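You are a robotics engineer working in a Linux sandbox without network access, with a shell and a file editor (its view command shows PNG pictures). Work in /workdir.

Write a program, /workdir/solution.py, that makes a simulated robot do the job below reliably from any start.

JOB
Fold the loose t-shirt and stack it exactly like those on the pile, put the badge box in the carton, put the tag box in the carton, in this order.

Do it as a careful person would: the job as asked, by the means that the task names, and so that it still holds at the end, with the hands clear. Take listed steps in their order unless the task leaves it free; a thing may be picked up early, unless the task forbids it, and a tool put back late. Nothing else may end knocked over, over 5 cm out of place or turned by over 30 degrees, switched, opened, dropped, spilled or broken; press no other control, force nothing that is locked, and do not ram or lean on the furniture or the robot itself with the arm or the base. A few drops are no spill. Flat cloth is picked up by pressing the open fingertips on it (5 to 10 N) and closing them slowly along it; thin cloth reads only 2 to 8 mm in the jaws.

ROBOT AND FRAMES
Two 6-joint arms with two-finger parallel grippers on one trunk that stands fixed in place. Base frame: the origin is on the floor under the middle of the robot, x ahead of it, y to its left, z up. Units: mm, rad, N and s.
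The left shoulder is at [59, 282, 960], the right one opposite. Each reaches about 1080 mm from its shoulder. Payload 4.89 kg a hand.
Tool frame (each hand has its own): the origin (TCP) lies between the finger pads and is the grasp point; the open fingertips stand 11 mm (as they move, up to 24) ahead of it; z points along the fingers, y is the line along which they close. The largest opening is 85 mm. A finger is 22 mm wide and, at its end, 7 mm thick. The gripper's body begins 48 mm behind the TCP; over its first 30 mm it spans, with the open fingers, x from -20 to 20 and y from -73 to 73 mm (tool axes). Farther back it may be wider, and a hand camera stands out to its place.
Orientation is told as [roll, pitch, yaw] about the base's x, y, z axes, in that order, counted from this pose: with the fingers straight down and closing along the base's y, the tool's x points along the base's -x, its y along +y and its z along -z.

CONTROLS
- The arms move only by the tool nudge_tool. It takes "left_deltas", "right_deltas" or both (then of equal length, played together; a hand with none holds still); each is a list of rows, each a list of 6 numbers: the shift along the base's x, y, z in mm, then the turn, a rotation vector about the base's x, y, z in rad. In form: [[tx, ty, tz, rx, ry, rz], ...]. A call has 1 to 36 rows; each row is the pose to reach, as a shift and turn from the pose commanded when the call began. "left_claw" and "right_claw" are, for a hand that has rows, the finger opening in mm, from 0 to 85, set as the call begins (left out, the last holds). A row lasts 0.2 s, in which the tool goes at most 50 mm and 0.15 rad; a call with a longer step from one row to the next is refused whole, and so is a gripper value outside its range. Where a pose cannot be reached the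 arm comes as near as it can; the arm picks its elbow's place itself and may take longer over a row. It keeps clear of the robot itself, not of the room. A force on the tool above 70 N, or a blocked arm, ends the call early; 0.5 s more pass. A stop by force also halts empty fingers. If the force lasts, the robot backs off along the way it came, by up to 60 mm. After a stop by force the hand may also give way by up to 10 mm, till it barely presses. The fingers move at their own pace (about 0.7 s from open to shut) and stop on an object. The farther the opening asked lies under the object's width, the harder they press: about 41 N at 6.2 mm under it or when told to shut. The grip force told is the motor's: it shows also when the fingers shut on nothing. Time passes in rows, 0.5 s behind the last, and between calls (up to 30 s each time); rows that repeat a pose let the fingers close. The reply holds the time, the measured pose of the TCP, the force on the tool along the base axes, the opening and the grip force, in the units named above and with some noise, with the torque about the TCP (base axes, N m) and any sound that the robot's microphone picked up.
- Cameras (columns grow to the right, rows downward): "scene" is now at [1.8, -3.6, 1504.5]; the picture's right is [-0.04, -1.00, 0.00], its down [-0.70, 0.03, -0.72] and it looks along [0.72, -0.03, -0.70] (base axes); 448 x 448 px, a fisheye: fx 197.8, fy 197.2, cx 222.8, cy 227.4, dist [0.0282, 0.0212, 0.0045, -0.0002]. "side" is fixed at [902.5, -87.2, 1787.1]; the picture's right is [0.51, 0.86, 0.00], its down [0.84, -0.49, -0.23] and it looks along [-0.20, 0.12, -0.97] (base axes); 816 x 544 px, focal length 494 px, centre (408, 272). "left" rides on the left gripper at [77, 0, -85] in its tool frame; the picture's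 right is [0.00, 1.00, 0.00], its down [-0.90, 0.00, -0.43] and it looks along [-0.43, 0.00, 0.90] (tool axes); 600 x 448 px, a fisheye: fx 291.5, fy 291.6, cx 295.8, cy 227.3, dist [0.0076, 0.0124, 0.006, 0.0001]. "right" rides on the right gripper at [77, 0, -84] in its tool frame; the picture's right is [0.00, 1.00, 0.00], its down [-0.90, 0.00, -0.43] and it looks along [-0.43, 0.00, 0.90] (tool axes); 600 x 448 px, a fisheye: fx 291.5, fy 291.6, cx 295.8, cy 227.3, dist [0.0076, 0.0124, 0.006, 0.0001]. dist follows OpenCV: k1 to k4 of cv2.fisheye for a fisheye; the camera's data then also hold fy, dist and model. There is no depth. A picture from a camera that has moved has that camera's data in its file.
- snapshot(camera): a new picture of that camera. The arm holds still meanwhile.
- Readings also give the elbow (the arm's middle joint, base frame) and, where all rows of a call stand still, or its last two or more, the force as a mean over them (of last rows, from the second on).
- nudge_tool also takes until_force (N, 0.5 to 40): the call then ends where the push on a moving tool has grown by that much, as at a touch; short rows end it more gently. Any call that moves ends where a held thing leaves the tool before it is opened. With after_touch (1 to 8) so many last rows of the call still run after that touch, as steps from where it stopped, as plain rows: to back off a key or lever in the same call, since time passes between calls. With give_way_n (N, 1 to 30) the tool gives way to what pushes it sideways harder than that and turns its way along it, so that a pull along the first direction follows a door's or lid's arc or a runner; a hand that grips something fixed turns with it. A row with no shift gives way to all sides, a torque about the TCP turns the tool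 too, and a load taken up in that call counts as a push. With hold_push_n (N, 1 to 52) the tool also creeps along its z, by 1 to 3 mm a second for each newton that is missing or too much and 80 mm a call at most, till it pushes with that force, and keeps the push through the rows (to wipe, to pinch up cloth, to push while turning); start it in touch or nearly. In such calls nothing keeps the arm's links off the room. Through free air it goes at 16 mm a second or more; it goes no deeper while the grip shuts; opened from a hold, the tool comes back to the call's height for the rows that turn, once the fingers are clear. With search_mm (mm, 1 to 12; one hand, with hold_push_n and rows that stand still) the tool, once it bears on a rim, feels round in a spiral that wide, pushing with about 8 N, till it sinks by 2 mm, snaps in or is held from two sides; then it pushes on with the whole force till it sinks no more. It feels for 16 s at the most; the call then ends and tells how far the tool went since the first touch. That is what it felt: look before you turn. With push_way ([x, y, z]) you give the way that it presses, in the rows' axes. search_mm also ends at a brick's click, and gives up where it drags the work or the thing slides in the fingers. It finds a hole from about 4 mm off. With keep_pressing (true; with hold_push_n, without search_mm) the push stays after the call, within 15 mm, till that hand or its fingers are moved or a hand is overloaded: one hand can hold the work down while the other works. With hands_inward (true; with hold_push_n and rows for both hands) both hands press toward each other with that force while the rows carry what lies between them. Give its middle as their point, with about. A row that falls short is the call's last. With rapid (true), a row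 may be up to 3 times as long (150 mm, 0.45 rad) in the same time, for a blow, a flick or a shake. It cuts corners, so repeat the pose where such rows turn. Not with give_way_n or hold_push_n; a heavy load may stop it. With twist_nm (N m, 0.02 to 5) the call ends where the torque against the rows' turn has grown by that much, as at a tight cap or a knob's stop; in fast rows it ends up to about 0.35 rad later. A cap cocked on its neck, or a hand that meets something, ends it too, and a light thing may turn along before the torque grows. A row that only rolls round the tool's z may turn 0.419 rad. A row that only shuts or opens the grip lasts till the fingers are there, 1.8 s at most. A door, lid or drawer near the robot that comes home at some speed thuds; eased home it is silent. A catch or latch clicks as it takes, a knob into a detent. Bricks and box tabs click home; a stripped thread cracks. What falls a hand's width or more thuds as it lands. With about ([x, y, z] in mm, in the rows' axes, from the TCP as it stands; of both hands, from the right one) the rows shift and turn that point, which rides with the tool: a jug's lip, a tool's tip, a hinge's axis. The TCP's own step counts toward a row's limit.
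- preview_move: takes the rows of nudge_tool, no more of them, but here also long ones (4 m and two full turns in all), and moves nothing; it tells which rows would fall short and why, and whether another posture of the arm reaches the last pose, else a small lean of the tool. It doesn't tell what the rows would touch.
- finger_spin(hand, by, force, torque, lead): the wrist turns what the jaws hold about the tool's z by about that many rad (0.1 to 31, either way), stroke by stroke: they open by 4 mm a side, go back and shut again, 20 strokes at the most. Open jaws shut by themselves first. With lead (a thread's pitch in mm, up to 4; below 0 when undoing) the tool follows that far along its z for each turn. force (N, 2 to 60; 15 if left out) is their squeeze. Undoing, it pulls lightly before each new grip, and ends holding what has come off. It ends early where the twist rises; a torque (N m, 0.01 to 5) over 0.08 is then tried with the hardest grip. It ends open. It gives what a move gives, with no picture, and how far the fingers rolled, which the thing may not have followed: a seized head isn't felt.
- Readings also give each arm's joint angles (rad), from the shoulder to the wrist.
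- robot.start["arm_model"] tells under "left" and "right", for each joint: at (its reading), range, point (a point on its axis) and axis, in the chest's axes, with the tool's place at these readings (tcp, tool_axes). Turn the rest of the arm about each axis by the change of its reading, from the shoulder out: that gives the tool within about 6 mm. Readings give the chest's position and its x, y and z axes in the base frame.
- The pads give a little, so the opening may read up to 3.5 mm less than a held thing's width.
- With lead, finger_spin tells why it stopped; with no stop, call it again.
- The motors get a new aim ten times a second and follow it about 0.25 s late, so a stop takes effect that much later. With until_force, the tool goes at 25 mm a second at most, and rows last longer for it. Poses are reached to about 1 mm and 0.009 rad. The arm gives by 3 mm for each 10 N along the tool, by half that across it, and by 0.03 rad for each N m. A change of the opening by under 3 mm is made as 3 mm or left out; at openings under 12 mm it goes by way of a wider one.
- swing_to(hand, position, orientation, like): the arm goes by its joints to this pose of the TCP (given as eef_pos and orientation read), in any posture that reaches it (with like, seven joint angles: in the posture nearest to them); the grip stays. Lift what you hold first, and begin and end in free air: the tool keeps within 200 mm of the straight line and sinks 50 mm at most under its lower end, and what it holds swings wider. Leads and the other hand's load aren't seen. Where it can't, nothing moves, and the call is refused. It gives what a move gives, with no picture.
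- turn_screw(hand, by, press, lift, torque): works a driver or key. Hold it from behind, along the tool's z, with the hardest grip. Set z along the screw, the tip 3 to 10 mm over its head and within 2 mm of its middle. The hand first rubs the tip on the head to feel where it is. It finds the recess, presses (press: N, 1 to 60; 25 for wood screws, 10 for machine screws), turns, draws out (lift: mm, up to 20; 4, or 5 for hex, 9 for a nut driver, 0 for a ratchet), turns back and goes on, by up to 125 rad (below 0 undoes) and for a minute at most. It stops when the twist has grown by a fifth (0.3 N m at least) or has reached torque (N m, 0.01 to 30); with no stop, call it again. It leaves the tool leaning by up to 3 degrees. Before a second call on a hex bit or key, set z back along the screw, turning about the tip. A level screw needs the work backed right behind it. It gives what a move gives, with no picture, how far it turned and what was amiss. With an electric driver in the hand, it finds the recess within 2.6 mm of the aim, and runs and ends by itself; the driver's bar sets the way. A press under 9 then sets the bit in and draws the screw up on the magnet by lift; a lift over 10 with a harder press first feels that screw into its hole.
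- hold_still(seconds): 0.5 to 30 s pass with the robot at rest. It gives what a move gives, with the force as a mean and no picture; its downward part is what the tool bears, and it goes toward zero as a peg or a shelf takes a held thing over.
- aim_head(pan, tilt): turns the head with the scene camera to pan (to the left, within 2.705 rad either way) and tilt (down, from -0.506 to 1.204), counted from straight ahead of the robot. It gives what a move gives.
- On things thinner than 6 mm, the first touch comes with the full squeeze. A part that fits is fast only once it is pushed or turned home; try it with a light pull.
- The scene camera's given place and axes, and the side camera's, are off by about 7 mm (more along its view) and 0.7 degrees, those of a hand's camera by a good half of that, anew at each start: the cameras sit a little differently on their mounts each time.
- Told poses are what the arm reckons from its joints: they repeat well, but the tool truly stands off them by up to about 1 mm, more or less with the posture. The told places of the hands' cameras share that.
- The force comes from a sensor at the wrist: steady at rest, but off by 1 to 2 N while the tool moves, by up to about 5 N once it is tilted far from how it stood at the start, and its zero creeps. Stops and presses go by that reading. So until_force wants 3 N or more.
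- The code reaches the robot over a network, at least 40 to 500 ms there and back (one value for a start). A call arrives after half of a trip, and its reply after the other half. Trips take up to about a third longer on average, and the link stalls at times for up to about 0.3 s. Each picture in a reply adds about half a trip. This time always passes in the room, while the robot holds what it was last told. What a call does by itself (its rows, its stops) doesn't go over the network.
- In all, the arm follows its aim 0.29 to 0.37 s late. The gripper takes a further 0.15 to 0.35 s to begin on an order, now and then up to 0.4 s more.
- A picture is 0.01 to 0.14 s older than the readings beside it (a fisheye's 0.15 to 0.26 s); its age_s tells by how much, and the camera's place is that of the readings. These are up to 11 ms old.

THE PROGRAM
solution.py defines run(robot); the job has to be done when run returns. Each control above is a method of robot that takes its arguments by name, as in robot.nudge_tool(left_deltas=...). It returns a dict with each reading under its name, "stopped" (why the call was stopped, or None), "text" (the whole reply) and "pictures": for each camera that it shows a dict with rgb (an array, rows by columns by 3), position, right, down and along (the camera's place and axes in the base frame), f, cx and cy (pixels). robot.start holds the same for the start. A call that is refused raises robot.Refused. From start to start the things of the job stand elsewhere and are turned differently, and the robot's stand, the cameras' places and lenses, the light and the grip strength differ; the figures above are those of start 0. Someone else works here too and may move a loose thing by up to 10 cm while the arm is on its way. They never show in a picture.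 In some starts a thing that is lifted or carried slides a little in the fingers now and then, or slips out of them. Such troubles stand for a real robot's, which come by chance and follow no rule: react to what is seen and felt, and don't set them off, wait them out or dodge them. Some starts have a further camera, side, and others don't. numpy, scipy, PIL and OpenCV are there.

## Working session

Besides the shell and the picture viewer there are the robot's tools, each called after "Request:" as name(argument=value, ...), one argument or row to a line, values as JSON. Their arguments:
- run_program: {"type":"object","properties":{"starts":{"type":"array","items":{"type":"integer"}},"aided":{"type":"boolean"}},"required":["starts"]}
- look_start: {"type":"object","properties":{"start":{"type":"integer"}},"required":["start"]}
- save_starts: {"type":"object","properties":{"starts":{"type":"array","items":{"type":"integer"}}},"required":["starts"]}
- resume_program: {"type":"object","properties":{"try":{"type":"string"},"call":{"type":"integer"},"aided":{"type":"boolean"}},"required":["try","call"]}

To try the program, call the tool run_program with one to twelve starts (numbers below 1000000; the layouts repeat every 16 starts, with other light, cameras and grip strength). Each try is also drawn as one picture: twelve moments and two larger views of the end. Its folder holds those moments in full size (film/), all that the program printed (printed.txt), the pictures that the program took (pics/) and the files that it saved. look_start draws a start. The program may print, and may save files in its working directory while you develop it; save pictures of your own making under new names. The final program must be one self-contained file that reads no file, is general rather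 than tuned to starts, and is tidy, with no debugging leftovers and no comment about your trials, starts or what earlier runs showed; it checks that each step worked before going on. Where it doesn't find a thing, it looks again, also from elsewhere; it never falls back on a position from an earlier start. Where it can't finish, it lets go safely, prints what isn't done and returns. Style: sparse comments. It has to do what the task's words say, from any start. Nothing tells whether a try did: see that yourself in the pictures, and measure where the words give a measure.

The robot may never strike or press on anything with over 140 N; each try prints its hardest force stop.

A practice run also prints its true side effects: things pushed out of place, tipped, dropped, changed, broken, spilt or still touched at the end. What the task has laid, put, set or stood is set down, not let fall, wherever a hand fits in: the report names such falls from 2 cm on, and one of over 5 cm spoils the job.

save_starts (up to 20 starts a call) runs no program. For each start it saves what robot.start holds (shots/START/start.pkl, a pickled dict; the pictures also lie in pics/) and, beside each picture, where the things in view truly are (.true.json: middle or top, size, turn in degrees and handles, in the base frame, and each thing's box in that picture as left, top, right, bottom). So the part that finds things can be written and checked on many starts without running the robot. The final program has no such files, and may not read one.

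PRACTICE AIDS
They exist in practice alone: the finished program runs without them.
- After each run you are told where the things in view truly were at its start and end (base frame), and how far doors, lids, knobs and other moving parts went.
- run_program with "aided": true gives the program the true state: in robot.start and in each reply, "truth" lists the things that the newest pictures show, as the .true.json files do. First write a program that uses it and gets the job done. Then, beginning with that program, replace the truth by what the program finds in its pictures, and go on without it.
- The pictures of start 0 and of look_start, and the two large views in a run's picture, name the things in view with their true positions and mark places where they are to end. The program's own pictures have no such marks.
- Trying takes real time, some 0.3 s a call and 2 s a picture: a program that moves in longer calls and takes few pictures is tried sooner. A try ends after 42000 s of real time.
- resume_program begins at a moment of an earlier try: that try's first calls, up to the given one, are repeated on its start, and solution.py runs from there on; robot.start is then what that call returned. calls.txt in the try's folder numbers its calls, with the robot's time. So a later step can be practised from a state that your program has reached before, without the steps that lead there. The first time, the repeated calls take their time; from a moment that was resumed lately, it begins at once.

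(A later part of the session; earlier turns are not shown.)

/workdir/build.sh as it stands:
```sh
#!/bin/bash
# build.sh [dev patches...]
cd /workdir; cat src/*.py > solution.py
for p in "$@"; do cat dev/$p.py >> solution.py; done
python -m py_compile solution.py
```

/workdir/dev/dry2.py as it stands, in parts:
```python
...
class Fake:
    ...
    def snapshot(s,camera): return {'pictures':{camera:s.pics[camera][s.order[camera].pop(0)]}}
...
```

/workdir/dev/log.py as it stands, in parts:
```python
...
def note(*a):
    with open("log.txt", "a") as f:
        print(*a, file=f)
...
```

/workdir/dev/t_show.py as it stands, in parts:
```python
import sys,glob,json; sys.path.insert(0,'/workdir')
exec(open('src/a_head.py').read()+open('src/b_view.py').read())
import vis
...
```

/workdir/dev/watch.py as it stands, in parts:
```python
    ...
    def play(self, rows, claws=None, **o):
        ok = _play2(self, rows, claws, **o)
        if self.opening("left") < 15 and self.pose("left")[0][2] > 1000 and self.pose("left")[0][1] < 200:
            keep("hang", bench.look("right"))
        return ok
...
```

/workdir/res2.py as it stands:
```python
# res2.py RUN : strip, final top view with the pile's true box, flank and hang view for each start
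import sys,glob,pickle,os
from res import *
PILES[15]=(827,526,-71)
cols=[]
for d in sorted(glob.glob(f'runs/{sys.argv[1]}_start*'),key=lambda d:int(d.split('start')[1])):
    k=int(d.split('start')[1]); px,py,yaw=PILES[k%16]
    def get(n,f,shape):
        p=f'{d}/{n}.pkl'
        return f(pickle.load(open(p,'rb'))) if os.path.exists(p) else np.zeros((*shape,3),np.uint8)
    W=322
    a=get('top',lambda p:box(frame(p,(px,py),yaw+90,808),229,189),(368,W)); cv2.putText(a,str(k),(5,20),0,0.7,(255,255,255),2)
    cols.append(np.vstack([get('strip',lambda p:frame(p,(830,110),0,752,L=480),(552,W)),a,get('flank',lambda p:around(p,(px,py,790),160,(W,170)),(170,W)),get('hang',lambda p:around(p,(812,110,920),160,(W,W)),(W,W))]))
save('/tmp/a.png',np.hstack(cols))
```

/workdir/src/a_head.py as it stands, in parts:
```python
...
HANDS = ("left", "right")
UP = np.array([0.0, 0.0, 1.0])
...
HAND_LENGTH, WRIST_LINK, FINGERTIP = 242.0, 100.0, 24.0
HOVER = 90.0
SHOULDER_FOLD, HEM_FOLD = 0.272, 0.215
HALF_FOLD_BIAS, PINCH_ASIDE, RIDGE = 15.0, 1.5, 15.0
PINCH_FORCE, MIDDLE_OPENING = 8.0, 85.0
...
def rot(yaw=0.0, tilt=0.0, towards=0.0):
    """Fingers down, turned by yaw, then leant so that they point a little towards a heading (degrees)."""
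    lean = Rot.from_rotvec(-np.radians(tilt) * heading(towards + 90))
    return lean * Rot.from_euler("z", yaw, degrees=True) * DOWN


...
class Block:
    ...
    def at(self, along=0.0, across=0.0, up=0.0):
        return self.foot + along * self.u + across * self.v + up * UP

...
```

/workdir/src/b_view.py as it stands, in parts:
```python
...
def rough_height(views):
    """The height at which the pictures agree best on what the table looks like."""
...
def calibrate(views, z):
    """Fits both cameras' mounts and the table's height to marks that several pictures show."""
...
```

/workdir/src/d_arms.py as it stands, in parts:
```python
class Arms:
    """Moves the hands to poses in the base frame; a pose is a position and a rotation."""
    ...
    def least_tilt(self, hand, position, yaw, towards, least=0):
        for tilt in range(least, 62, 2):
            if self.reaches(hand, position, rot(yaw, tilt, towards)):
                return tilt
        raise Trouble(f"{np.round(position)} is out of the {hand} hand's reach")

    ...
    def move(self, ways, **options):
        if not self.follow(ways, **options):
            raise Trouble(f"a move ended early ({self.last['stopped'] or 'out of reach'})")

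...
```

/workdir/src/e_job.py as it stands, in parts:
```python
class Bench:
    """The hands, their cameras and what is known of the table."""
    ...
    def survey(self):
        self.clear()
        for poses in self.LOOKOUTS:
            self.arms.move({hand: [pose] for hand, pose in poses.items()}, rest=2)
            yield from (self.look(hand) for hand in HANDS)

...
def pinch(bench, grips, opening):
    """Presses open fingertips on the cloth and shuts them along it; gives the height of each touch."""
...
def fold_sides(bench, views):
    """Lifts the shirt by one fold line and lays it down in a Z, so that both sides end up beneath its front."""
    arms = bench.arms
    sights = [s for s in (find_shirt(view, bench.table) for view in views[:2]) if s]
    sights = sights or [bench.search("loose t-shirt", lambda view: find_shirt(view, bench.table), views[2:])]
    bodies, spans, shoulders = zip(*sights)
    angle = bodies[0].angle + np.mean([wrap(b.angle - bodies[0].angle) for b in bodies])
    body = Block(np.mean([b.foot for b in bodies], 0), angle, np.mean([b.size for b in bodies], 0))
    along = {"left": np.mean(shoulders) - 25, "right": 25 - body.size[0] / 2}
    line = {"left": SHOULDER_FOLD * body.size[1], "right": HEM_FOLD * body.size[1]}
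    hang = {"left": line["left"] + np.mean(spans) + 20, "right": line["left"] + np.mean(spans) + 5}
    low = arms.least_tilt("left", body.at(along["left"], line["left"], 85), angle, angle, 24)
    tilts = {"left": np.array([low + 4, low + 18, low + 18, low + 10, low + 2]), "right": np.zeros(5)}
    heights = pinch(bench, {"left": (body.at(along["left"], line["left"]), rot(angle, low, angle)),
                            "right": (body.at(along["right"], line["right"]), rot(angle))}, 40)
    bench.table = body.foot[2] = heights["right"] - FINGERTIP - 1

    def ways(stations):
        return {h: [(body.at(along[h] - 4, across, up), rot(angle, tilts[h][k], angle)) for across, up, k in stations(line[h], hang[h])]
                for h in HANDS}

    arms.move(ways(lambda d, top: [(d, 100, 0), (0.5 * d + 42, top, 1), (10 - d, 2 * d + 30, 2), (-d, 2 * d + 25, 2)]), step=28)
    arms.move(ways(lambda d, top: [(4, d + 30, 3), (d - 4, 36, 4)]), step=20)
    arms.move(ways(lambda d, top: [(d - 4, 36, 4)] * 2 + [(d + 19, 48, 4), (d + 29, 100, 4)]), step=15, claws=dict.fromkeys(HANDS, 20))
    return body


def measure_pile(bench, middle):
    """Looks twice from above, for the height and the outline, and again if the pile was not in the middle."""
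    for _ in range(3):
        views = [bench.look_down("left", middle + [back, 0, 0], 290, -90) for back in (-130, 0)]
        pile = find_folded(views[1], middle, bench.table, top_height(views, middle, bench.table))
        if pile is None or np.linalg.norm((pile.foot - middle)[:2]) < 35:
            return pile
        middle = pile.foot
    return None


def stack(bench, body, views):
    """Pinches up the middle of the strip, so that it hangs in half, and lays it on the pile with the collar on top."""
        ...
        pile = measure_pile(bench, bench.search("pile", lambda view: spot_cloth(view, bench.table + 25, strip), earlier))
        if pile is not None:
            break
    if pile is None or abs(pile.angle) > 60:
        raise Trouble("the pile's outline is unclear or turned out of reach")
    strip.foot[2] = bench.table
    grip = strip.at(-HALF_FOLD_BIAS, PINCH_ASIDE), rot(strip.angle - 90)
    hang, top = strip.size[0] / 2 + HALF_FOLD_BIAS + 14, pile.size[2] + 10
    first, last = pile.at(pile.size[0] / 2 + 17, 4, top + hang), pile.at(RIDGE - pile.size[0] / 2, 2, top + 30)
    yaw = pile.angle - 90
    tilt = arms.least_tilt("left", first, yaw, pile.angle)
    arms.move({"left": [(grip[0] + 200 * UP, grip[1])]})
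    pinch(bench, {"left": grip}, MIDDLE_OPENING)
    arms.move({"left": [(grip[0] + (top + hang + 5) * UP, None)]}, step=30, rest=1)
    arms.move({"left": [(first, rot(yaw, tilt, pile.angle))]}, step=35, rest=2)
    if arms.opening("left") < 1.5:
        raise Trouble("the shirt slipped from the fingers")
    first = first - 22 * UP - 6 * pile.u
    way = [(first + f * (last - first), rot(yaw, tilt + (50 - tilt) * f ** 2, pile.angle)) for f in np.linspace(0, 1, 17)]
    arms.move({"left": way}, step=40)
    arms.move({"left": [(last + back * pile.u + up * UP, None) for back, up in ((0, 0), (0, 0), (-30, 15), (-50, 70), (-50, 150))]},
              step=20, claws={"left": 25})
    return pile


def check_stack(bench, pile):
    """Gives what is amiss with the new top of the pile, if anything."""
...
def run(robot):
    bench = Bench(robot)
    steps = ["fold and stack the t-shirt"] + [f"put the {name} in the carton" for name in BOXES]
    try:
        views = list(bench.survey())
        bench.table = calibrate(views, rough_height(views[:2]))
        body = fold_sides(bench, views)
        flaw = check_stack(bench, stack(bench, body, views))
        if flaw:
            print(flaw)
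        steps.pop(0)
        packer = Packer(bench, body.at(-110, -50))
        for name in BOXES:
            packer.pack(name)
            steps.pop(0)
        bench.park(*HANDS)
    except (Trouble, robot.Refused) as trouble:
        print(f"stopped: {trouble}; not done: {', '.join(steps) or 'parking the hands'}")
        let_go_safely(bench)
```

```bash
cd /workdir && cat dev/dry2.py; sed -n 1,200p dev/lib.py | head -120
```

```text
# kinematic stand-in replaying pictures of run 008 where it can; checks row limits in the shirt part
import sys,pickle,importlib.util,os,glob,numpy as np
sys.path.insert(0,'/workdir'); import vis
from scipy.spatial.transform import Rotation as Rot
sp=importlib.util.spec_from_file_location('s','/workdir/solution.py'); S=importlib.util.module_from_spec(sp); sp.loader.exec_module(S)
os.chdir('/tmp'); open('log.txt','w')
class Fake:
    class Refused(Exception): pass
    def __init__(s,k):
        s.start=pickle.load(open(f'/workdir/shots/{k}/start.pkl','rb')); s.st=dict(s.start)
        s.pics={h:[vis.load(f) for f in sorted(glob.glob(f'/workdir/runs/008_start{k}/pics/*_{h}.png'))] for h in S.HANDS}
        s.order={'left':[1,2,3,4,1,2,1,2,2,2],'right':[1,2,3,1,1,1,1]}
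    def nudge_tool(s,**a):
        s.st=dict(s.st); s.st['stopped']=None
        for h in S.HANDS:
            rows=a.get(h+'_deltas')
            if rows is None: continue
            assert len(rows)<=36
            p=np.array(s.st[h+'_eef_pos']); r=Rot.from_euler('xyz',s.st[h+'_orientation']); prev=np.zeros(6)
            for w in np.array(rows):
                assert np.linalg.norm(w[:3]-prev[:3])<=50.01 and (Rot.from_rotvec(w[3:])*Rot.from_rotvec(prev[3:]).inv()).magnitude()<=.1501
                prev=w
                if not RA.reaches(h,p+w[:3],Rot.from_rotvec(w[3:])*r*S.DOWN,6): print('short',h,(p+w[:3]).round())
            q=p+prev[:3]
            if 'until_force' in a and q[2]<770: q[2]=770; s.st['stopped']='touch'
            if h+'_claw' in a: s.st[h+'_opening']=max(4,a[h+'_claw'])
            s.st[h+'_eef_pos']=q.tolist(); s.st[h+'_orientation']=(Rot.from_rotvec(prev[3:])*r).as_euler('xyz').tolist(); n=len(rows)
        s.st['time_s']+=n*.2+.7
        return s.st
    def snapshot(s,camera): return {'pictures':{camera:s.pics[camera][s.order[camera].pop(0)]}}
for k in map(int,sys.argv[1:]):
    f=Fake(k); RA=S.Arms(f); S.run(f)
import time
import numpy as np
import cv2
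from scipy.spatial.transform import Rotation as Rot

DOWN = Rot.from_matrix(np.diag([-1.0, 1.0, -1.0]))
HANDS = ("left", "right")
ARM_MODEL = {'left': {'point': [[60.0, 420.0, 0.0], [58.6, 282.0, 0.0], [58.6, 282.0, 0.0], [137.0, 412.2, 418.0], [521.4, 408.3, 341.4], [520.1, 281.3, 341.4], [620.1, 280.3, 241.4]], 'axis': [[0.0, 0.0, -1.0], [0.0101, 0.9999, 0.0], [0.0, 0.0, 0.0], [0.0101, 0.9999, 0.0], [-0.0101, -0.9999, 0.0], [0.9999, -0.0101, -0.0002], [0.0002, 0.0003, 1.0]]}, 'right': {'point': [[60.0, -420.0, 0.0], [25.1, -286.5, 0.0], [25.1, -286.5, 0.0], [111.1, -399.4, 421.5], [473.4, -304.7, 305.7], [441.3, -181.9, 305.7], [538.1, -156.8, 205.7]], 'axis': [[0.0, 0.0, 1.0], [-0.2528, 0.9675, 0.0], [0.0, 0.0, 0.0], [-0.2528, 0.9675, 0.0], [0.2528, -0.9675, 0.0], [-0.9675, -0.2528, -0.0001], [0.0007, -0.0022, -1.0]]}}


T0 = time.time()


def note(*a):
    with open("log.txt", "a") as f:
        print(*a, file=f)


def rot(yaw=0.0, tilt=0.0, azim=0.0):
    """Fingers down, turned by yaw, then leant by tilt so that they point towards azim (degrees)."""
    a = np.radians(azim)
    lean = Rot.from_rotvec(np.radians(tilt) * np.array([np.sin(a), -np.cos(a), 0.0]))
    return lean * Rot.from_euler("z", yaw, degrees=True) * DOWN


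class Arms:
    def __init__(self, robot):
        self.robot = robot
        self.last = robot.start
        self.cmd = {}
        self.model = robot.start.get("arm_model", ARM_MODEL)
        self.chest = np.array(robot.start["chest position"], float)
        self.sync()

    def slack(self, h, p, r):
        """How many mm the arm is short of being stretched out at this pose."""
        pts = np.array(self.model[h]["point"])
        side = 1.0 if h == "left" else -1.0
        axis = np.array(self.model[h]["axis"][1])
        offset = abs((pts[5] - pts[0]) @ axis)
        flat = lambda v: np.linalg.norm(v - (v @ axis) * axis)
        span = flat(pts[3] - pts[1]) + flat(pts[4] - pts[3])
        z = r.apply([0, 0, 1.0])
        w = np.asarray(p, float) - 242.0 * z - self.chest - pts[0]
        a = np.arctan2(w[1], w[0]) + side * np.arcsin(min(1.0, offset / np.hypot(w[0], w[1])))
        n = np.array([-np.sin(a), np.cos(a), 0.0])
        link = np.cross(z, n)
        w = w - 100.0 * link / np.linalg.norm(link)
        return span - np.linalg.norm(w - (w @ n) * n)

    def pos(self, h):
        return np.array(self.last[h + "_eef_pos"], float)

    def ori(self, h):
        return Rot.from_euler("xyz", self.last[h + "_orientation"]) * DOWN

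    def force(self, h):
        return np.array(self.last[h + "_contact_force"], float)

    def sync(self, hands=HANDS):
        for h in hands:
            self.cmd[h] = (self.pos(h), self.ori(h))

    def log(self, tag):
        r = self.last
        note(f"[{r['time_s']:6.1f} {time.time() - T0:5.0f}] {tag:10s}", *(f"{h[0]}:{np.round(self.pos(h), 1).tolist()} F{r[h + '_contact_force']} o{r[h + '_opening']}" for h in HANDS), (r["stopped"] or "")[:70])

    def play(self, poses, claw=None, tag="", **kw):
        args = dict(kw)
        for h, seq in poses.items():
            p0, r0 = self.cmd[h]
            args[h + "_deltas"] = [[*map(float, p - p0), *map(float, (r * r0.inv()).as_rotvec())] for p, r in seq]
            if claw and h in claw:
                args[h + "_claw"] = float(claw[h])
        self.last = self.robot.nudge_tool(**args)
        for h, seq in poses.items():
            self.cmd[h] = seq[-1]
        if self.last["stopped"] or "hold_push_n" in kw or "until_force" in kw:
            self.sync(poses)
        self.log(tag)
        for h in poses:
            miss = self.pos(h) - self.cmd[h][0]
            if np.linalg.norm(miss) > 2.5:
                note("   off by", h, np.round(miss, 1), self.last["text"].splitlines()[-1][:200])
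                self.sync([h])
        return self.last

    def path(self, ways, step=40.0, turn=0.12, claw=None, rest=0, tag="", **kw):
        """ways: for each hand the same number of (position, rotation or None) to pass through together."""
        rows = {h: [] for h in ways}
        cur = {h: self.cmd[h] for h in ways}
        for k in range(len(next(iter(ways.values())))):
            nxt = {h: (np.array(w[k][0], float), w[k][1] if w[k][1] is not None else cur[h][1]) for h, w in ways.items()}
            vec = {h: (nxt[h][1] * cur[h][1].inv()).as_rotvec() for h in ways}
            n = max(max(np.linalg.norm(nxt[h][0] - cur[h][0]) / step, np.linalg.norm(vec[h]) / turn) for h in ways)
            n = max(1, int(np.ceil(n - 1e-6)))
            for h in ways:
                for t in np.arange(1, n + 1) / n:
                    rows[h].append((cur[h][0] + t * (nxt[h][0] - cur[h][0]), Rot.from_rotvec(t * vec[h]) * cur[h][1]))
            cur = nxt
        for h in ways:
            rows[h] += [rows[h][-1]] * rest
        total = len(next(iter(rows.values())))
        for i in range(0, total, 36):
            self.play({h: r[i:i + 36] for h, r in rows.items()}, claw, tag, **kw)
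            if self.last["stopped"]:
                break
        return self.last

    def go(self, tag="", **k):
        ways = {h: [k.pop(h)] for h in HANDS if h in k}
        return self.path(ways, tag=tag, **k)

    def stay(self, hands, rows=1, claw=None, tag="", **kw):
        return self.play({h: [self.cmd[h]] * rows for h in hands}, claw, tag, **kw)

    def snap(self, cam):
        r = self.robot.snapshot(camera=cam)
        self.last = {**self.last, **r}
        return r["pictures"][cam]
```

```bash
cd /workdir && python res2.py 010 && grep -h "yellow" runs/010_start*/log.txt | cut -c1-900; cat res.py
```

```text
[{'name': 'yellow t-shirt', 'centre': [761.0, 498.0, 804.0], 'corners': [[829.0, 370.0, 787.0], [885.0, 565.0, 790.0], [686.0, 595.0, 794.0], [646.0, 452.0, 793.0]], 'top_z': 828.0, 'own_corners': [[821.0, 497.0, 800.0], [813.0, 469.0, 795.0], [836.0, 520.0, 790.0], [806.0, 435.0, 805.0]], 'lies_open': 0.27, 'neck': [868.0, 470.0, 788.0]}]
[{'name': 'yellow t-shirt', 'centre': [873.0, 530.0, 805.0], 'corners': [[936.0, 416.0, 787.0], [1007.0, 562.0, 787.0], [817.0, 637.0, 804.0], [760.0, 493.0, 797.0]], 'top_z': 834.0, 'own_corners': [[934.0, 508.0, 790.0], [943.0, 515.0, 798.0], [940.0, 568.0, 801.0], [897.0, 449.0, 801.0]], 'lies_open': 0.24, 'neck': [974.0, 481.0, 799.0]}]
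[{'name': 'yellow t-shirt', 'centre': [767.0, 526.0, 803.0], 'corners': [[859.0, 410.0, 797.0], [889.0, 595.0, 788.0], [677.0, 613.0, 793.0], [646.0, 473.0, 800.0]], 'top_z': 830.0, 'own_corners': [[830.0, 535.0, 791.0], [825.0, 499.0, 791.0], [846.0, 563.0, 797.0], [815.0, 456.0, 817.0]], 'lies_open': 0.27, 'neck': [880.0, 500.0, 788.0]}]
[{'name': 'yellow t-shirt', 'centre': [871.0, 504.0, 802.0], 'corners': [[958.0, 396.0, 802.0], [1002.0, 558.0, 780.0], [799.0, 613.0, 800.0], [758.0, 462.0, 797.0]], 'top_z': 822.0, 'own_corners': [[930.0, 489.0, 793.0], [932.0, 476.0, 796.0], [941.0, 521.0, 807.0], [913.0, 427.0, 812.0]], 'lies_open': 0.27, 'neck': [983.0, 468.0, 788.0]}]
[{'name': 'yellow t-shirt', 'centre': [819.0, 525.0, 804.0], 'corners': [[763.0, 414.0, 811.0], [950.0, 457.0, 794.0], [899.0, 640.0, 799.0], [710.0, 565.0, 787.0]], 'top_z': 832.0, 'own_corners': [[882.0, 572.0, 794.0], [885.0, 557.0, 794.0], [870.0, 578.0, 804.0], [890.0, 488.0, 808.0]], 'lies_open': 0.27, 'neck': [927.0, 557.0, 788.0]}]
# res.py run out : final top view (pile frame, with the pile's true box) and side view, per start
import sys,glob,re
from vis import *
PILES={0:(769,498,-104),1:(912,499,-106),2:(964,514,-88),3:(881,532,-106),4:(774,520,-101),5:(770,505,-69),6:(800,522,-87),7:(938,502,-74),8:(971,482,-111),9:(878,503,-105),10:(887,528,-98),11:(816,511,-85),12:(963,516,-107),13:(851,489,-94),14:(966,467,-78)}
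def frame(pic,c,az,z,L=320,W=280,s=1.15):
    a=np.radians(az); u=np.array([np.cos(a),np.sin(a),0]); v=np.array([-u[1],u[0],0])
    U,V=np.meshgrid(np.arange(L/2,-L/2,-1/s),np.arange(W/2,-W/2,-1/s),indexing='ij')
    P=np.array([c[0],c[1],z])+U[...,None]*u+V[...,None]*v
    uv=project(pic,P).astype(np.float32)
    return cv2.remap(pic['rgb'],uv[...,0],uv[...,1],cv2.INTER_CUBIC)
def box(im,l,w,s=1.15):
    h,ww=im.shape[:2]; im=im.copy()
    cv2.rectangle(im,(int(ww/2-w/2*s),int(h/2-l/2*s)),(int(ww/2+w/2*s),int(h/2+l/2*s)),(0,255,255),1); return im
def around(pic,P,half,size):
    P=np.array(P,float); d=P-np.array(pic['position']); dist=np.linalg.norm(d); d/=dist
    r=np.cross(d,[0,0,1.]); r/=np.linalg.norm(r); dn=np.cross(d,r)
    a,b=np.meshgrid(np.linspace(-half,half,size[0]),np.linspace(-half,half,size[0])[:size[1]]+half*(1-size[1]/size[0]))
    uv=project(pic,P+a[...,None]*r+b[...,None]*dn).astype(np.float32)
    return cv2.remap(pic['rgb'],uv[...,0],uv[...,1],cv2.INTER_CUBIC)
if __name__=='__main__':
    cols=[]
    for d in sorted(glob.glob(f'runs/{sys.argv[1]}_start*'),key=lambda d:int(d.split('start')[1])):
        k=int(d.split('start')[1]); px,py,yaw=PILES[k%16]
        L=sorted(glob.glob(d+'/pics/*_left.png')); R=sorted(glob.glob(d+'/pics/*_right.png')); S=sorted(glob.glob(d+'/pics/*_side.png'))
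        a=box(frame(load(L[-1]),(px,py),yaw+90,808),229,189); W=a.shape[1]
        cv2.putText(a,str(k),(5,20),0,0.7,(255,255,255),2)
        parts=[frame(load(S[1]),(830,110),0,755,L=480),a,around(load(R[-1]),(px,py,790),160,(W,170)),around(load(R[-4]),(822,110,920),160,(W,W))]
        cols.append(np.vstack(parts))
    save('/tmp/a.png',np.hstack(cols))
```

View /tmp/a.png

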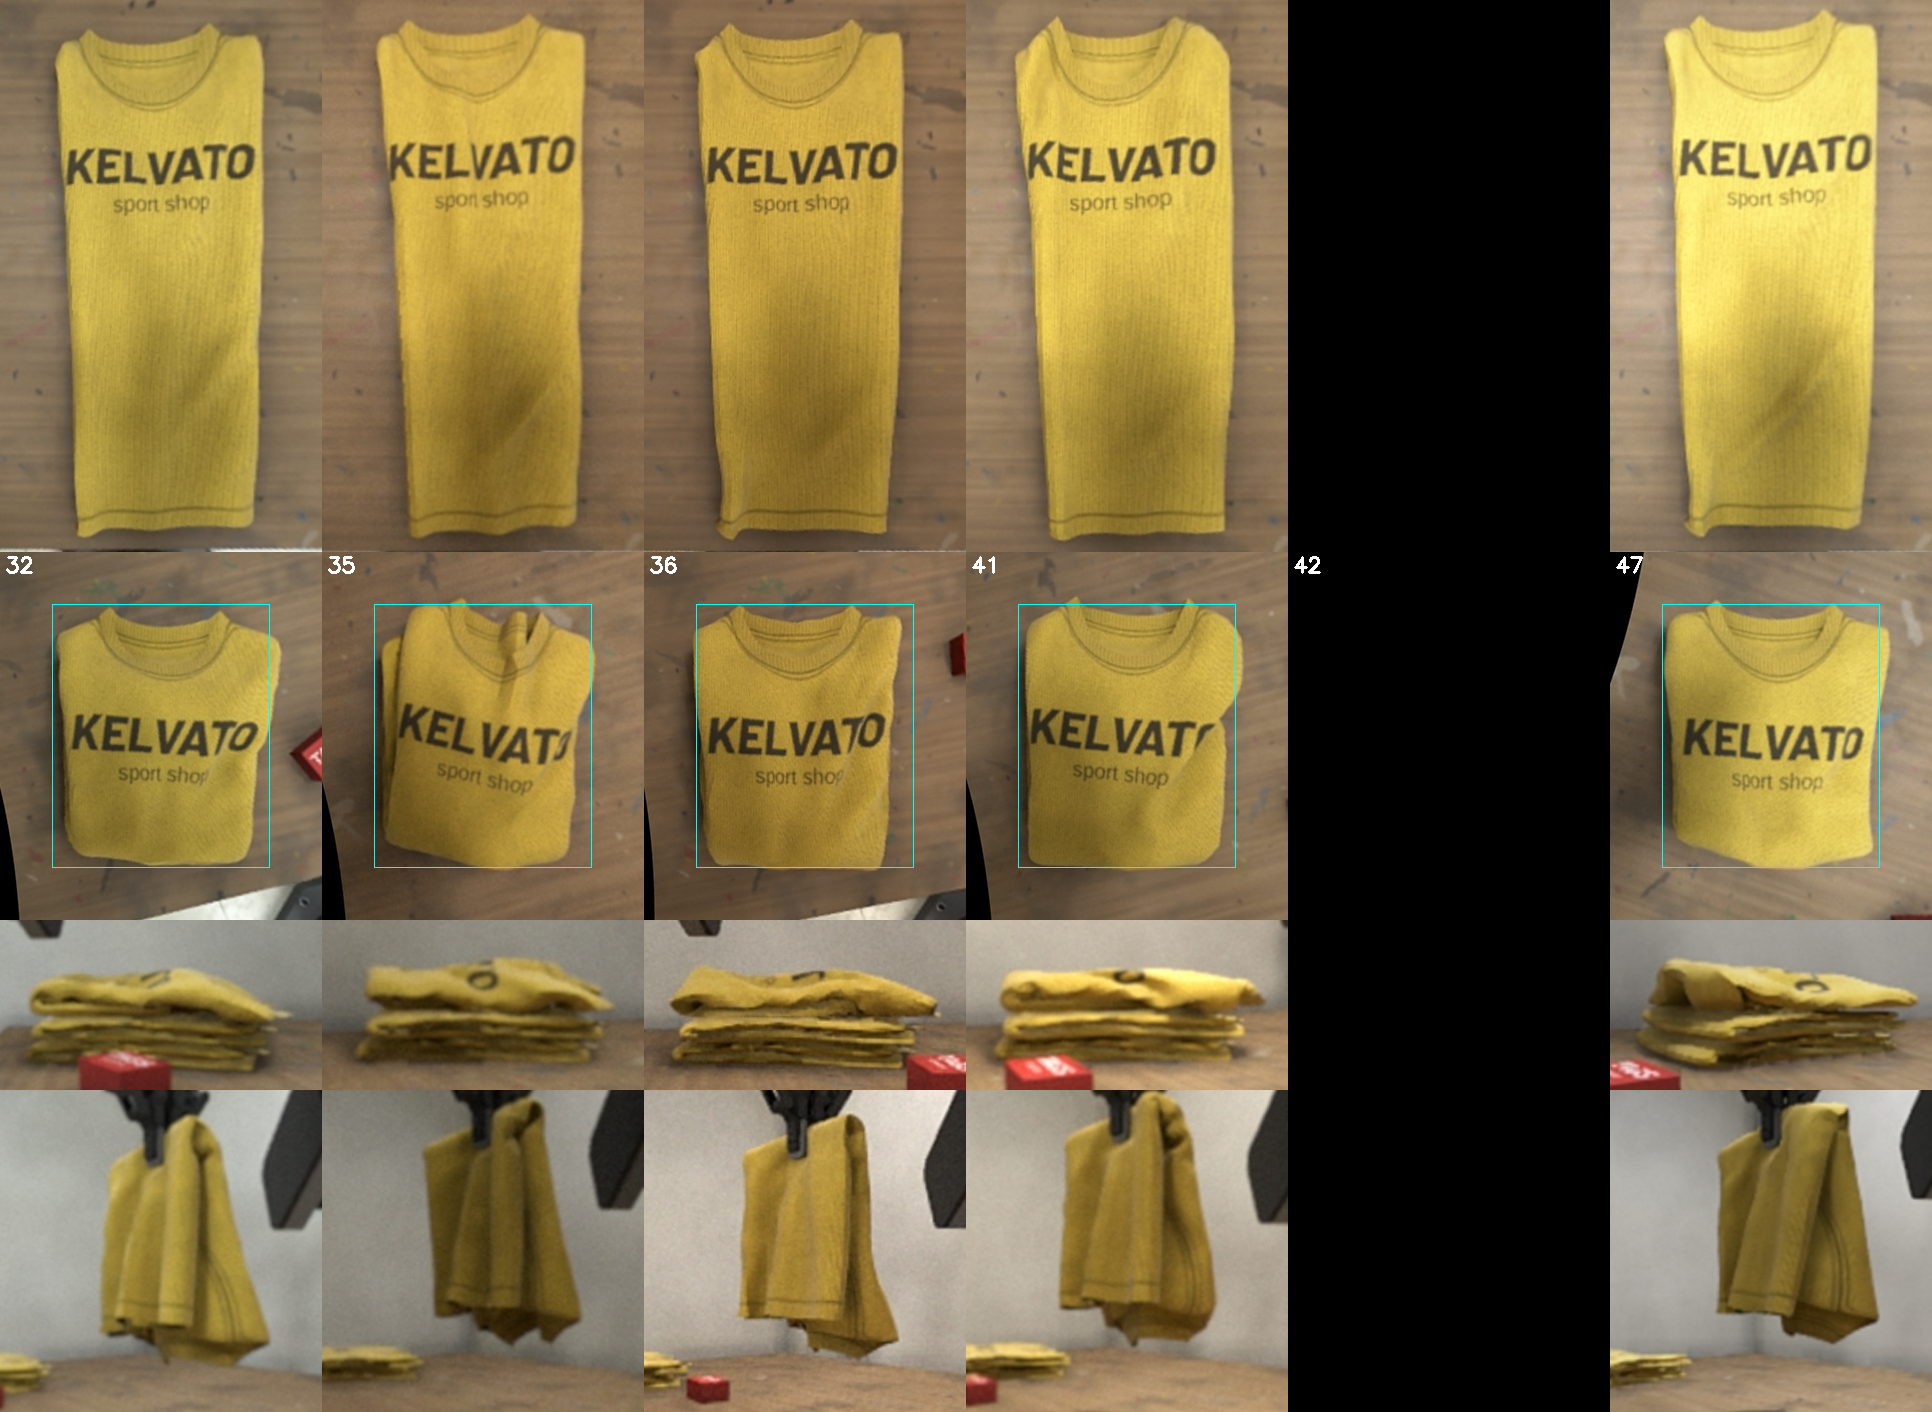

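```bash
cd /workdir && cat dev/e7.py; grep -E "pinch|close|shut|touch|press" runs/008_start1/log.txt | head -30
```

```text
Z = np.array([0, 0, 1.0])
VAR = {
    1: dict(sh=90, hem=71, open2=85),
    2: dict(sh=92, hem=84, open2=85),
    7: dict(sh=92, hem=84, open2=70),
    8: dict(sh=90, hem=78, open2=70),
    12: dict(sh=95, hem=92, open2=85),
    14: dict(sh=90, hem=78, open2=55),
}


def pinch(A, hands, push):
    for h in hands:
        A.go(**{h: (A.cmd[h][0] - 26 * Z, None)}, until_force=4, step=5, tag="touch")
    if push:
        A.stay(hands, 2, claw={h: 0 for h in hands}, hold_push_n=8, tag="close")
    else:
        A.go(**{h: (A.pos(h) - 1.5 * Z, None) for h in hands}, tag="press")
        A.stay(hands, 4, claw={h: 0 for h in hands}, tag="close")


def run(robot):
    A = Arms(robot)
    k = which(robot)
    V = dict(sh=90, hem=71, open2=40, shake=0, push=False, beyond=15, end_tilt=50); V.update(VAR[k]); note(k, V)
    c0, c1 = 98.5, 110.0
    for l, r in ((([700, 230, 1130], rot(0, 15)), ([700, -60, 1130], rot(0, 15))), (([830, 500, 1060], rot(0, 5)), ([830, -270, 1050], rot(0, 5))), (([800, 300, 1060], rot(-90)), ([800, -100, 1060], rot(90)))):
        A.go(left=l, right=r, step=48, turn=0.145, rest=1, tag="survey")
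        A.snap("left"); A.snap("right")
    A.go(left=([900, c0 + 120, 950], rot(0, 15)), right=([640, 0, 950], rot()), step=48, turn=0.145, tag="between")
    sh, hem = V["sh"], V["hem"]
    A.go(left=([990, c0 + sh, 830], rot(0, 24)), right=([635, c0 + hem, 830], rot()), claw={"left": 40, "right": 40}, step=48, tag="over")
    A.go(left=([1007, c0 + sh, 781], None), right=([635, c0 + hem, 778], None), tag="near")
    pinch(A, HANDS, V["push"])
    xl, xr = 1003, 631
    def both(pts, **k):
        A.path({"left": [([xl, y, 745 + h], rot(0, t)) for y, h, t, _, _ in pts], "right": [([xr, y, 745 + h], rot()) for _, _, _, y, h in pts]}, **k)
    hl, hr = 2 * sh + 25, 2 * hem + 25
    both([(c0 + sh, 100, 28, c0 + hem, 100), (185, 365, 42, 175, 350), (c1 - sh - 2, hl + 5, 42, c1 - hem - 2, hr + 5), (c1 - sh - 12, hl, 42, c1 - hem - 12, hr)], step=28, tag="flap")
    both([(c1 - 8, (hl + 36) / 2, 34, c1 - 8, (hr + 36) / 2), (c1 + sh - 16, 36, 26, c1 + hem - 16, 36)], step=20, tag="lay")
    A.snap("right")
    both([(c1 + sh - 16, 36, 26, c1 + hem - 16, 36)] * 2 + [(c1 + sh + 7, 48, 26, c1 + hem + 7, 48), (c1 + sh + 17, 100, 26, c1 + hem + 17, 100)], step=15, claw={"left": 20, "right": 20}, tag="off")
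    A.go(left=([800, 110, 1000], rot(-90)), right=([560, -170, 900], rot(55, 65, 55)), step=48, turn=0.145, claw={"left": V["open2"], "right": 85}, tag="away")
    A.snap("side"); A.snap("left")
    xm = 812
    A.go(left=([xm, c1, 781], rot(-90)), step=48, tag="near")
    pinch(A, ["left"], V["push"])
    A.snap("left")
    px, py, yaw = PILES[k]; az = yaw + 90
    c = np.array([px, py, 787.0]); u = np.array([np.cos(np.radians(az)), np.sin(np.radians(az)), 0]); v = np.cross(Z, u)
    A.go(left=([xm, c1, 1040], None), step=30, rest=1, tag="lift")
    A.snap("left"); A.snap("right"); A.snap("scene")
    p0 = c + (114 + V["beyond"]) * u + 250 * Z
    t0 = next(t for t in range(0, 70, 2) if A.slack("left", p0, rot(az - 90, t, az)) > 12)
    A.go(left=(p0, rot(az - 90, t0, az)), step=35, rest=2, tag="carry")
    A.snap("left"); A.snap("right")
    pa = p0 - 22 * Z - 6 * u; pb = c - (112 - (V["open2"] - 40) * 0.27) * u + 30 * Z
    way = [(pa, None)]
    n = 16
    for i in range(1, n + 1):
        f = i / n
        way.append((pa + f * (pb - pa) + V["shake"] * (-1) ** i * (i < n) * v, rot(az - 90, t0 + (V["end_tilt"] - t0) * f ** 2, az)))
    A.path({"left": way}, step=40, turn=0.145, tag="lay")
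    A.snap("left"); A.snap("right")
    A.path({"left": [(pb, None), (pb, None), (pb - 30 * u + 15 * Z, None), (pb - 50 * u + 70 * Z, None)]}, step=20, claw={"left": 25}, tag="off")
    A.go(left=(c - 30 * u + 260 * Z, rot(az, 14, az)), right=([720, 150, 850], rot(70, 60, 70)), step=48, turn=0.145, claw={"left": 85}, tag="away")
    A.snap("left"); A.snap("right"); A.snap("side")
    note([t for t in A.last.get("truth", []) if t["name"] == "yellow t-shirt"])
[  16.8   101] touch      l:[1007.2, 188.7, 772.6] F[0.4, -0.2, 1.7] o40.0 r:[634.5, 169.4, 777.8] F[0.0, 0.1, 0.4] o40.5 stopped in row 4 (left hand): the force on the tool changed by as much
[  18.4   162] touch      l:[1007.1, 188.7, 772.9] F[0.8, -0.2, 0.9] o40.0 r:[634.7, 169.5, 770.5] F[-0.4, -0.3, 1.7] o40.5 stopped in row 4 (right hand): the force on the tool changed by as muc
[  19.3   208] press      l:[1007.1, 188.7, 772.6] F[0.8, -0.2, 1.6] o40.0 r:[634.7, 169.5, 770.2] F[-0.5, -0.3, 4.0] o40.5 
[  25.7   579] close      l:[1006.9, 188.3, 774.0] F[0.9, 0.0, 3.5] o4.4 r:[634.9, 169.6, 771.8] F[2.1, -0.2, 6.1] o4.1 
[  47.9  1191] touch      l:[812.1, 110.5, 760.9] F[-0.1, 0.3, 2.9] o85.2 r:[560.2, -169.9, 899.5] F[0.4, 0.3, 2.6] o85.2 stopped in row 6 (left hand): the force on the tool changed by as much
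[  48.9  1224] press      l:[812.1, 110.5, 760.6] F[-0.3, 0.2, 3.9] o85.2 r:[560.2, -169.9, 899.5] F[0.5, 0.1, 2.6] o85.2 
[  52.7  1389] close      l:[813.0, 110.1, 772.6] F[-3.1, -0.8, 25.7] o6.8 r:[559.6, -170.0, 899.8] F[0.7, -0.1, 2.5] o85.2 
```

```bash
cd /workdir && python - <<'EOF'
s=open('src/a_head.py').read()
s=s.replace('''SHOULDER_FOLD, HEM_FOLD = 0.272, 0.215
''','''FOLD_LINE, FOLD_SLACK, FOLD_PULL, FOLD_BOW = (0.272, 0.215), (25.0, 25.0), (-4.0, -4.0), 0.0
BEYOND, END_TILT, END_UP = 17.0, 50.0, 30.0
''')
open('src/a_head.py','w').write(s)
s=open('src/e_job.py').read()
a=s.index('    along = {"left": np.mean(shoulders)'); b=s.index('def measure_pile')
s=s[:a]+'''    along = np.array([np.mean(shoulders) - 25, 25 - body.size[0] / 2])
    line = np.array(FOLD_LINE) * body.size[1]
    hang, turn, end = line[0] + np.mean(spans) + np.array([20, 5]), 2 * line + FOLD_SLACK, line + FOLD_PULL
    low = arms.least_tilt("left", body.at(along[0], line[0], 85), angle, angle, 24)

    def ways(*stations, back=4):
        """Stations give, for both hands or each, the offset from the shirt's middle and the height, then the left's lean."""
        return {hand: [(body.at(along[k] - back, (across * np.ones(2))[k], (up * np.ones(2))[k]), rot(angle, (low + lean, 8)[k], angle))
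                       for across, up, lean in stations] for k, hand in enumerate(HANDS)}

    heights = pinch(bench, {hand: way[0] for hand, way in ways((line, 0, 0), back=0).items()}, 40)
    bench.table = body.foot[2] = heights["right"] - FINGERTIP - 2
    arms.move(ways((line, 100, 4), (line / 2 + 42, hang, 18), (10 - line, turn + 5, 18), (-line, turn, 18)), step=28)
    arms.move(ways(((end - line) / 2 + 6, turn / 2 + 18 + FOLD_BOW, 10), (end, 36, 2)), step=20)
    arms.move(ways((end, 36, 2), (end, 36, 2), (end + 23, 48, 2), (end + 33, 100, 2)), step=15, claws=dict.fromkeys(HANDS, 20))
    return body


'''+s[b:]
s=s.replace('pile.at(pile.size[0] / 2 + 17, 4, top + hang), pile.at(RIDGE - pile.size[0] / 2, 2, top + 30)','pile.at(pile.size[0] / 2 + BEYOND, 4, top + hang), pile.at(RIDGE - pile.size[0] / 2, 2, top + END_UP)')
s=s.replace('(50 - tilt)','(END_TILT - tilt)')
s=s.replace('''        bench.table = calibrate(views, rough_height(views[:2]))
''','''        bench.table = calibrate(views, calibrate(views, rough_height(views[:4])))
''')
open('src/e_job.py','w').write(s)
EOF
cat > dev/shirt_only.py <<'EOF'


def run(robot):
    p = np.array(robot.start["left_eef_pos"]); k = min(SIG, key=lambda k: np.linalg.norm(p - SIG[k]))
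    globals().update(BASE); globals().update(VAR.get(k, {})); note(k, BASE, VAR.get(k))
    if not PINCH_FORCE:
        def set_claws(self, claws, rows=1, **o):
            if o.pop("hold_push_n", None) is not None:
                self.play({h: [(self.aim[h][0] - 1.5 * UP, self.aim[h][1])] for h in claws}, pressing=True); rows = 4
                self.play({hand: [self.aim[hand]] * rows for hand in claws}, claws, **o)
                return
            self.play({hand: [self.aim[hand]] * rows for hand in claws}, claws, pressing=True, **o)
        Arms.set_claws = set_claws
    bench = Bench(robot)
    try:
        views = list(bench.survey())
        bench.table = calibrate(views, calibrate(views, rough_height(views[:4])))
        body = fold_sides(bench, views)
        note("STRIP", [t for t in robot.snapshot(camera="scene").get("truth", []) if t["name"] == "yellow t-shirt"])
        check_stack(bench, stack(bench, body, views))
    except (Trouble, robot.Refused) as trouble:
        print("stopped", trouble)
EOF
cat > dev/v011.py <<'EOF'


BASE = {}
VAR = {
    0: dict(FOLD_SLACK=(17, 25), FOLD_PULL=(4, -4), PINCH_FORCE=0),
    4: dict(FOLD_LINE=(.262, .228), FOLD_SLACK=(17, 25), FOLD_PULL=(4, 0), FOLD_BOW=15, MIDDLE_OPENING=70, PINCH_FORCE=0),
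    5: dict(FOLD_LINE=(.262, .228), FOLD_SLACK=(12, 20), FOLD_PULL=(10, 4), FOLD_BOW=15, PINCH_FORCE=5),
    6: dict(FOLD_LINE=(.255, .235), FOLD_SLACK=(20, 25), FOLD_PULL=(6, 2), FOLD_BOW=10, MIDDLE_OPENING=70),
    11: dict(FOLD_LINE=(.262, .228), FOLD_SLACK=(17, 25), FOLD_PULL=(4, 0), FOLD_BOW=15, MIDDLE_OPENING=55, PINCH_FORCE=10),
    15: dict(FOLD_LINE=(.262, .228), FOLD_SLACK=(17, 25), FOLD_PULL=(4, 0), FOLD_BOW=15, MIDDLE_OPENING=70, BEYOND=60),
}
EOF
./build.sh log watch var v011 shirt_only && sed -i 's/^    f=Fake(k); RA/    f=Fake(k); S.Bench.look.__globals__; RA/' dev/dry2.py && python - <<'EOF'
import re
s=open('/workdir/dev/dry2.py').read()
s=s.replace("def snapshot(s,camera): return","def snapshot(s,camera):\n        if camera=='scene': return {}\n        return")
open('/workdir/dev/dry2.py','w').write(s)
EOF
./build.sh log var v011 shirt_only; python dev/dry2.py 8; cat /tmp/log.txt | cut -c1-200 | head -40
```

```text
stopped the shirt does not lie on the pile
8 {} None
[   2.5     0] survey     l:[700.0, 230.0, 1130.0] F[0.0, 0.0, 0.0] o85.2 g0.1 r:[700.0, -60.0, 1130.0] F[0.0, 0.0, 0.0] o85.2 g0.0  
[   5.0     0] survey     l:[830.0, 500.0, 1060.0] F[0.0, 0.0, 0.0] o85.2 g0.1 r:[830.0, -270.0, 1050.0] F[0.0, 0.0, 0.0] o85.2 g0.0  
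[   8.5     0] survey     l:[800.0, 300.0, 1060.0] F[0.0, 0.0, 0.0] o85.2 g0.1 r:[800.0, -100.0, 1060.0] F[0.0, 0.0, 0.0] o85.2 g0.0  
   > calibrate 745.8440219156363
   > calibrate 745.4868287504243
   > square_up B([832.6, 100.0, 745.5],0.0,[445.0, 333.0, 0.0])
   > find_shirt (B([832.6, 100.0, 745.5],0.0,[445.0, 333.0, 0.0]), np.int64(257), np.int64(200))
   > square_up B([832.4, 99.4, 745.5],-0.4,[442.0, 330.0, 0.0])
   > find_shirt (B([832.4, 99.4, 745.5],-0.4,[442.0, 330.0, 0.0]), np.int64(255), np.int64(200))
[  12.0     5] pinch      l:[1007.8, 189.4, 783.5] F[0.0, 0.0, 0.0] o40.0 g0.1 r:[636.0, 171.5, 783.5] F[0.0, 0.0, 0.0] o40.0 g0.0  
[  14.3     5] touch_down l:[1007.8, 189.4, 770.0] F[0.0, 0.0, 0.0] o40.0 g0.1 ! touch
[  16.6     5] touch_down r:[636.0, 171.5, 770.0] F[0.0, 0.0, 0.0] o40.0 g0.0 ! touch
[  17.7     5] set_claws  l:[1007.8, 189.4, 770.0] F[0.0, 0.0, 0.0] o4 g0.1 r:[636.0, 171.5, 770.0] F[0.0, 0.0, 0.0] o4 g0.0  
[  23.0     5] fold_sides l:[1003.3, 9.0, 949.3] F[0.0, 0.0, 0.0] o4 g0.1 r:[631.6, 28.9, 911.5] F[0.0, 0.0, 0.0] o4 g0.0  
[  26.3     5] fold_sides l:[1003.7, 185.4, 780.0] F[0.0, 0.0, 0.0] o4 g0.1 r:[631.9, 167.5, 780.0] F[0.0, 0.0, 0.0] o4 g0.0  
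[  28.6     5] fold_sides l:[1003.8, 218.4, 844.0] F[0.0, 0.0, 0.0] o20.0 g0.1 r:[632.0, 200.5, 844.0] F[0.0, 0.0, 0.0] o20.0 g0.0  
STRIP []
[  32.5     5] stack      l:[802.5, 111.7, 999.0] F[0.0, 0.0, 0.0] o85.0 g0.1 r:[620.0, -380.0, 1050.0] F[0.0, 0.0, 0.0] o85.0 g0.0  
   > square_up B([824.5, 108.1, 750.0],-0.2,[441.0, 167.0, 0.0])
   > spot_cloth [969.36987305 489.01367188 769.        ]
[  35.2     5] look_down  l:[839.4, 454.0, 1034.0] F[0.0, 0.0, 0.0] o85.0 g0.1  
[  36.9     5] look_down  l:[969.4, 454.0, 1034.0] F[0.0, 0.0, 0.0] o85.0 g0.1  
   > square_up B([965.1, 487.6, 769.0],339.9,[232.0, 180.5, 0.0])
   > find_folded B([965.1, 487.6, 744.0],-20.1,[232.0, 180.5, 33.0])
[  39.4     6] stack      l:[809.5, 109.7, 944.0] F[0.0, 0.0, 0.0] o85.0 g0.1  
[  41.1     6] pinch      l:[809.5, 109.7, 782.0] F[0.0, 0.0, 0.0] o85.0 g0.1  
[  43.4     6] touch_down l:[809.5, 109.7, 770.0] F[0.0, 0.0, 0.0] o85.0 g0.1 ! touch
[  44.5     6] set_claws  l:[809.5, 109.7, 770.0] F[0.0, 0.0, 0.0] o4 g0.1  
[  47.4     6] stack      l:[809.5, 109.7, 1041.5] F[0.0, 0.0, 0.0] o4 g0.1  
[  51.1     6] stack      l:[1091.4, 445.7, 1036.5] F[0.0, 0.0, 0.0] o4 g0.1  
[  55.2     6] stack      l:[870.9, 524.1, 817.0] F[0.0, 0.0, 0.0] o4 g0.1  
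[  58.1     6] stack      l:[824.0, 541.2, 967.0] F[0.0, 0.0, 0.0] o25.0 g0.1  
[  59.0     6] set_claws  l:[824.0, 541.2, 967.0] F[0.0, 0.0, 0.0] o85.0 g0.1  
[  61.5     6] look_down  l:[835.1, 452.6, 1034.0] F[0.0, 0.0, 0.0] o85.0 g0.1  
[  63.2     6] look_down  l:[965.1, 452.6, 1034.0] F[0.0, 0.0, 0.0] o85.0 g0.1  
   > square_up B([964.9, 487.6, 769.0],339.9,[232.0, 180.0, 0.0])
   > find_folded B([964.9, 487.6, 744.0],-20.1,[232.0, 180.0, 33.0])
```

```bash
cd /workdir && ./build.sh log watch var v011 shirt_only
```

```text
(no output)
```

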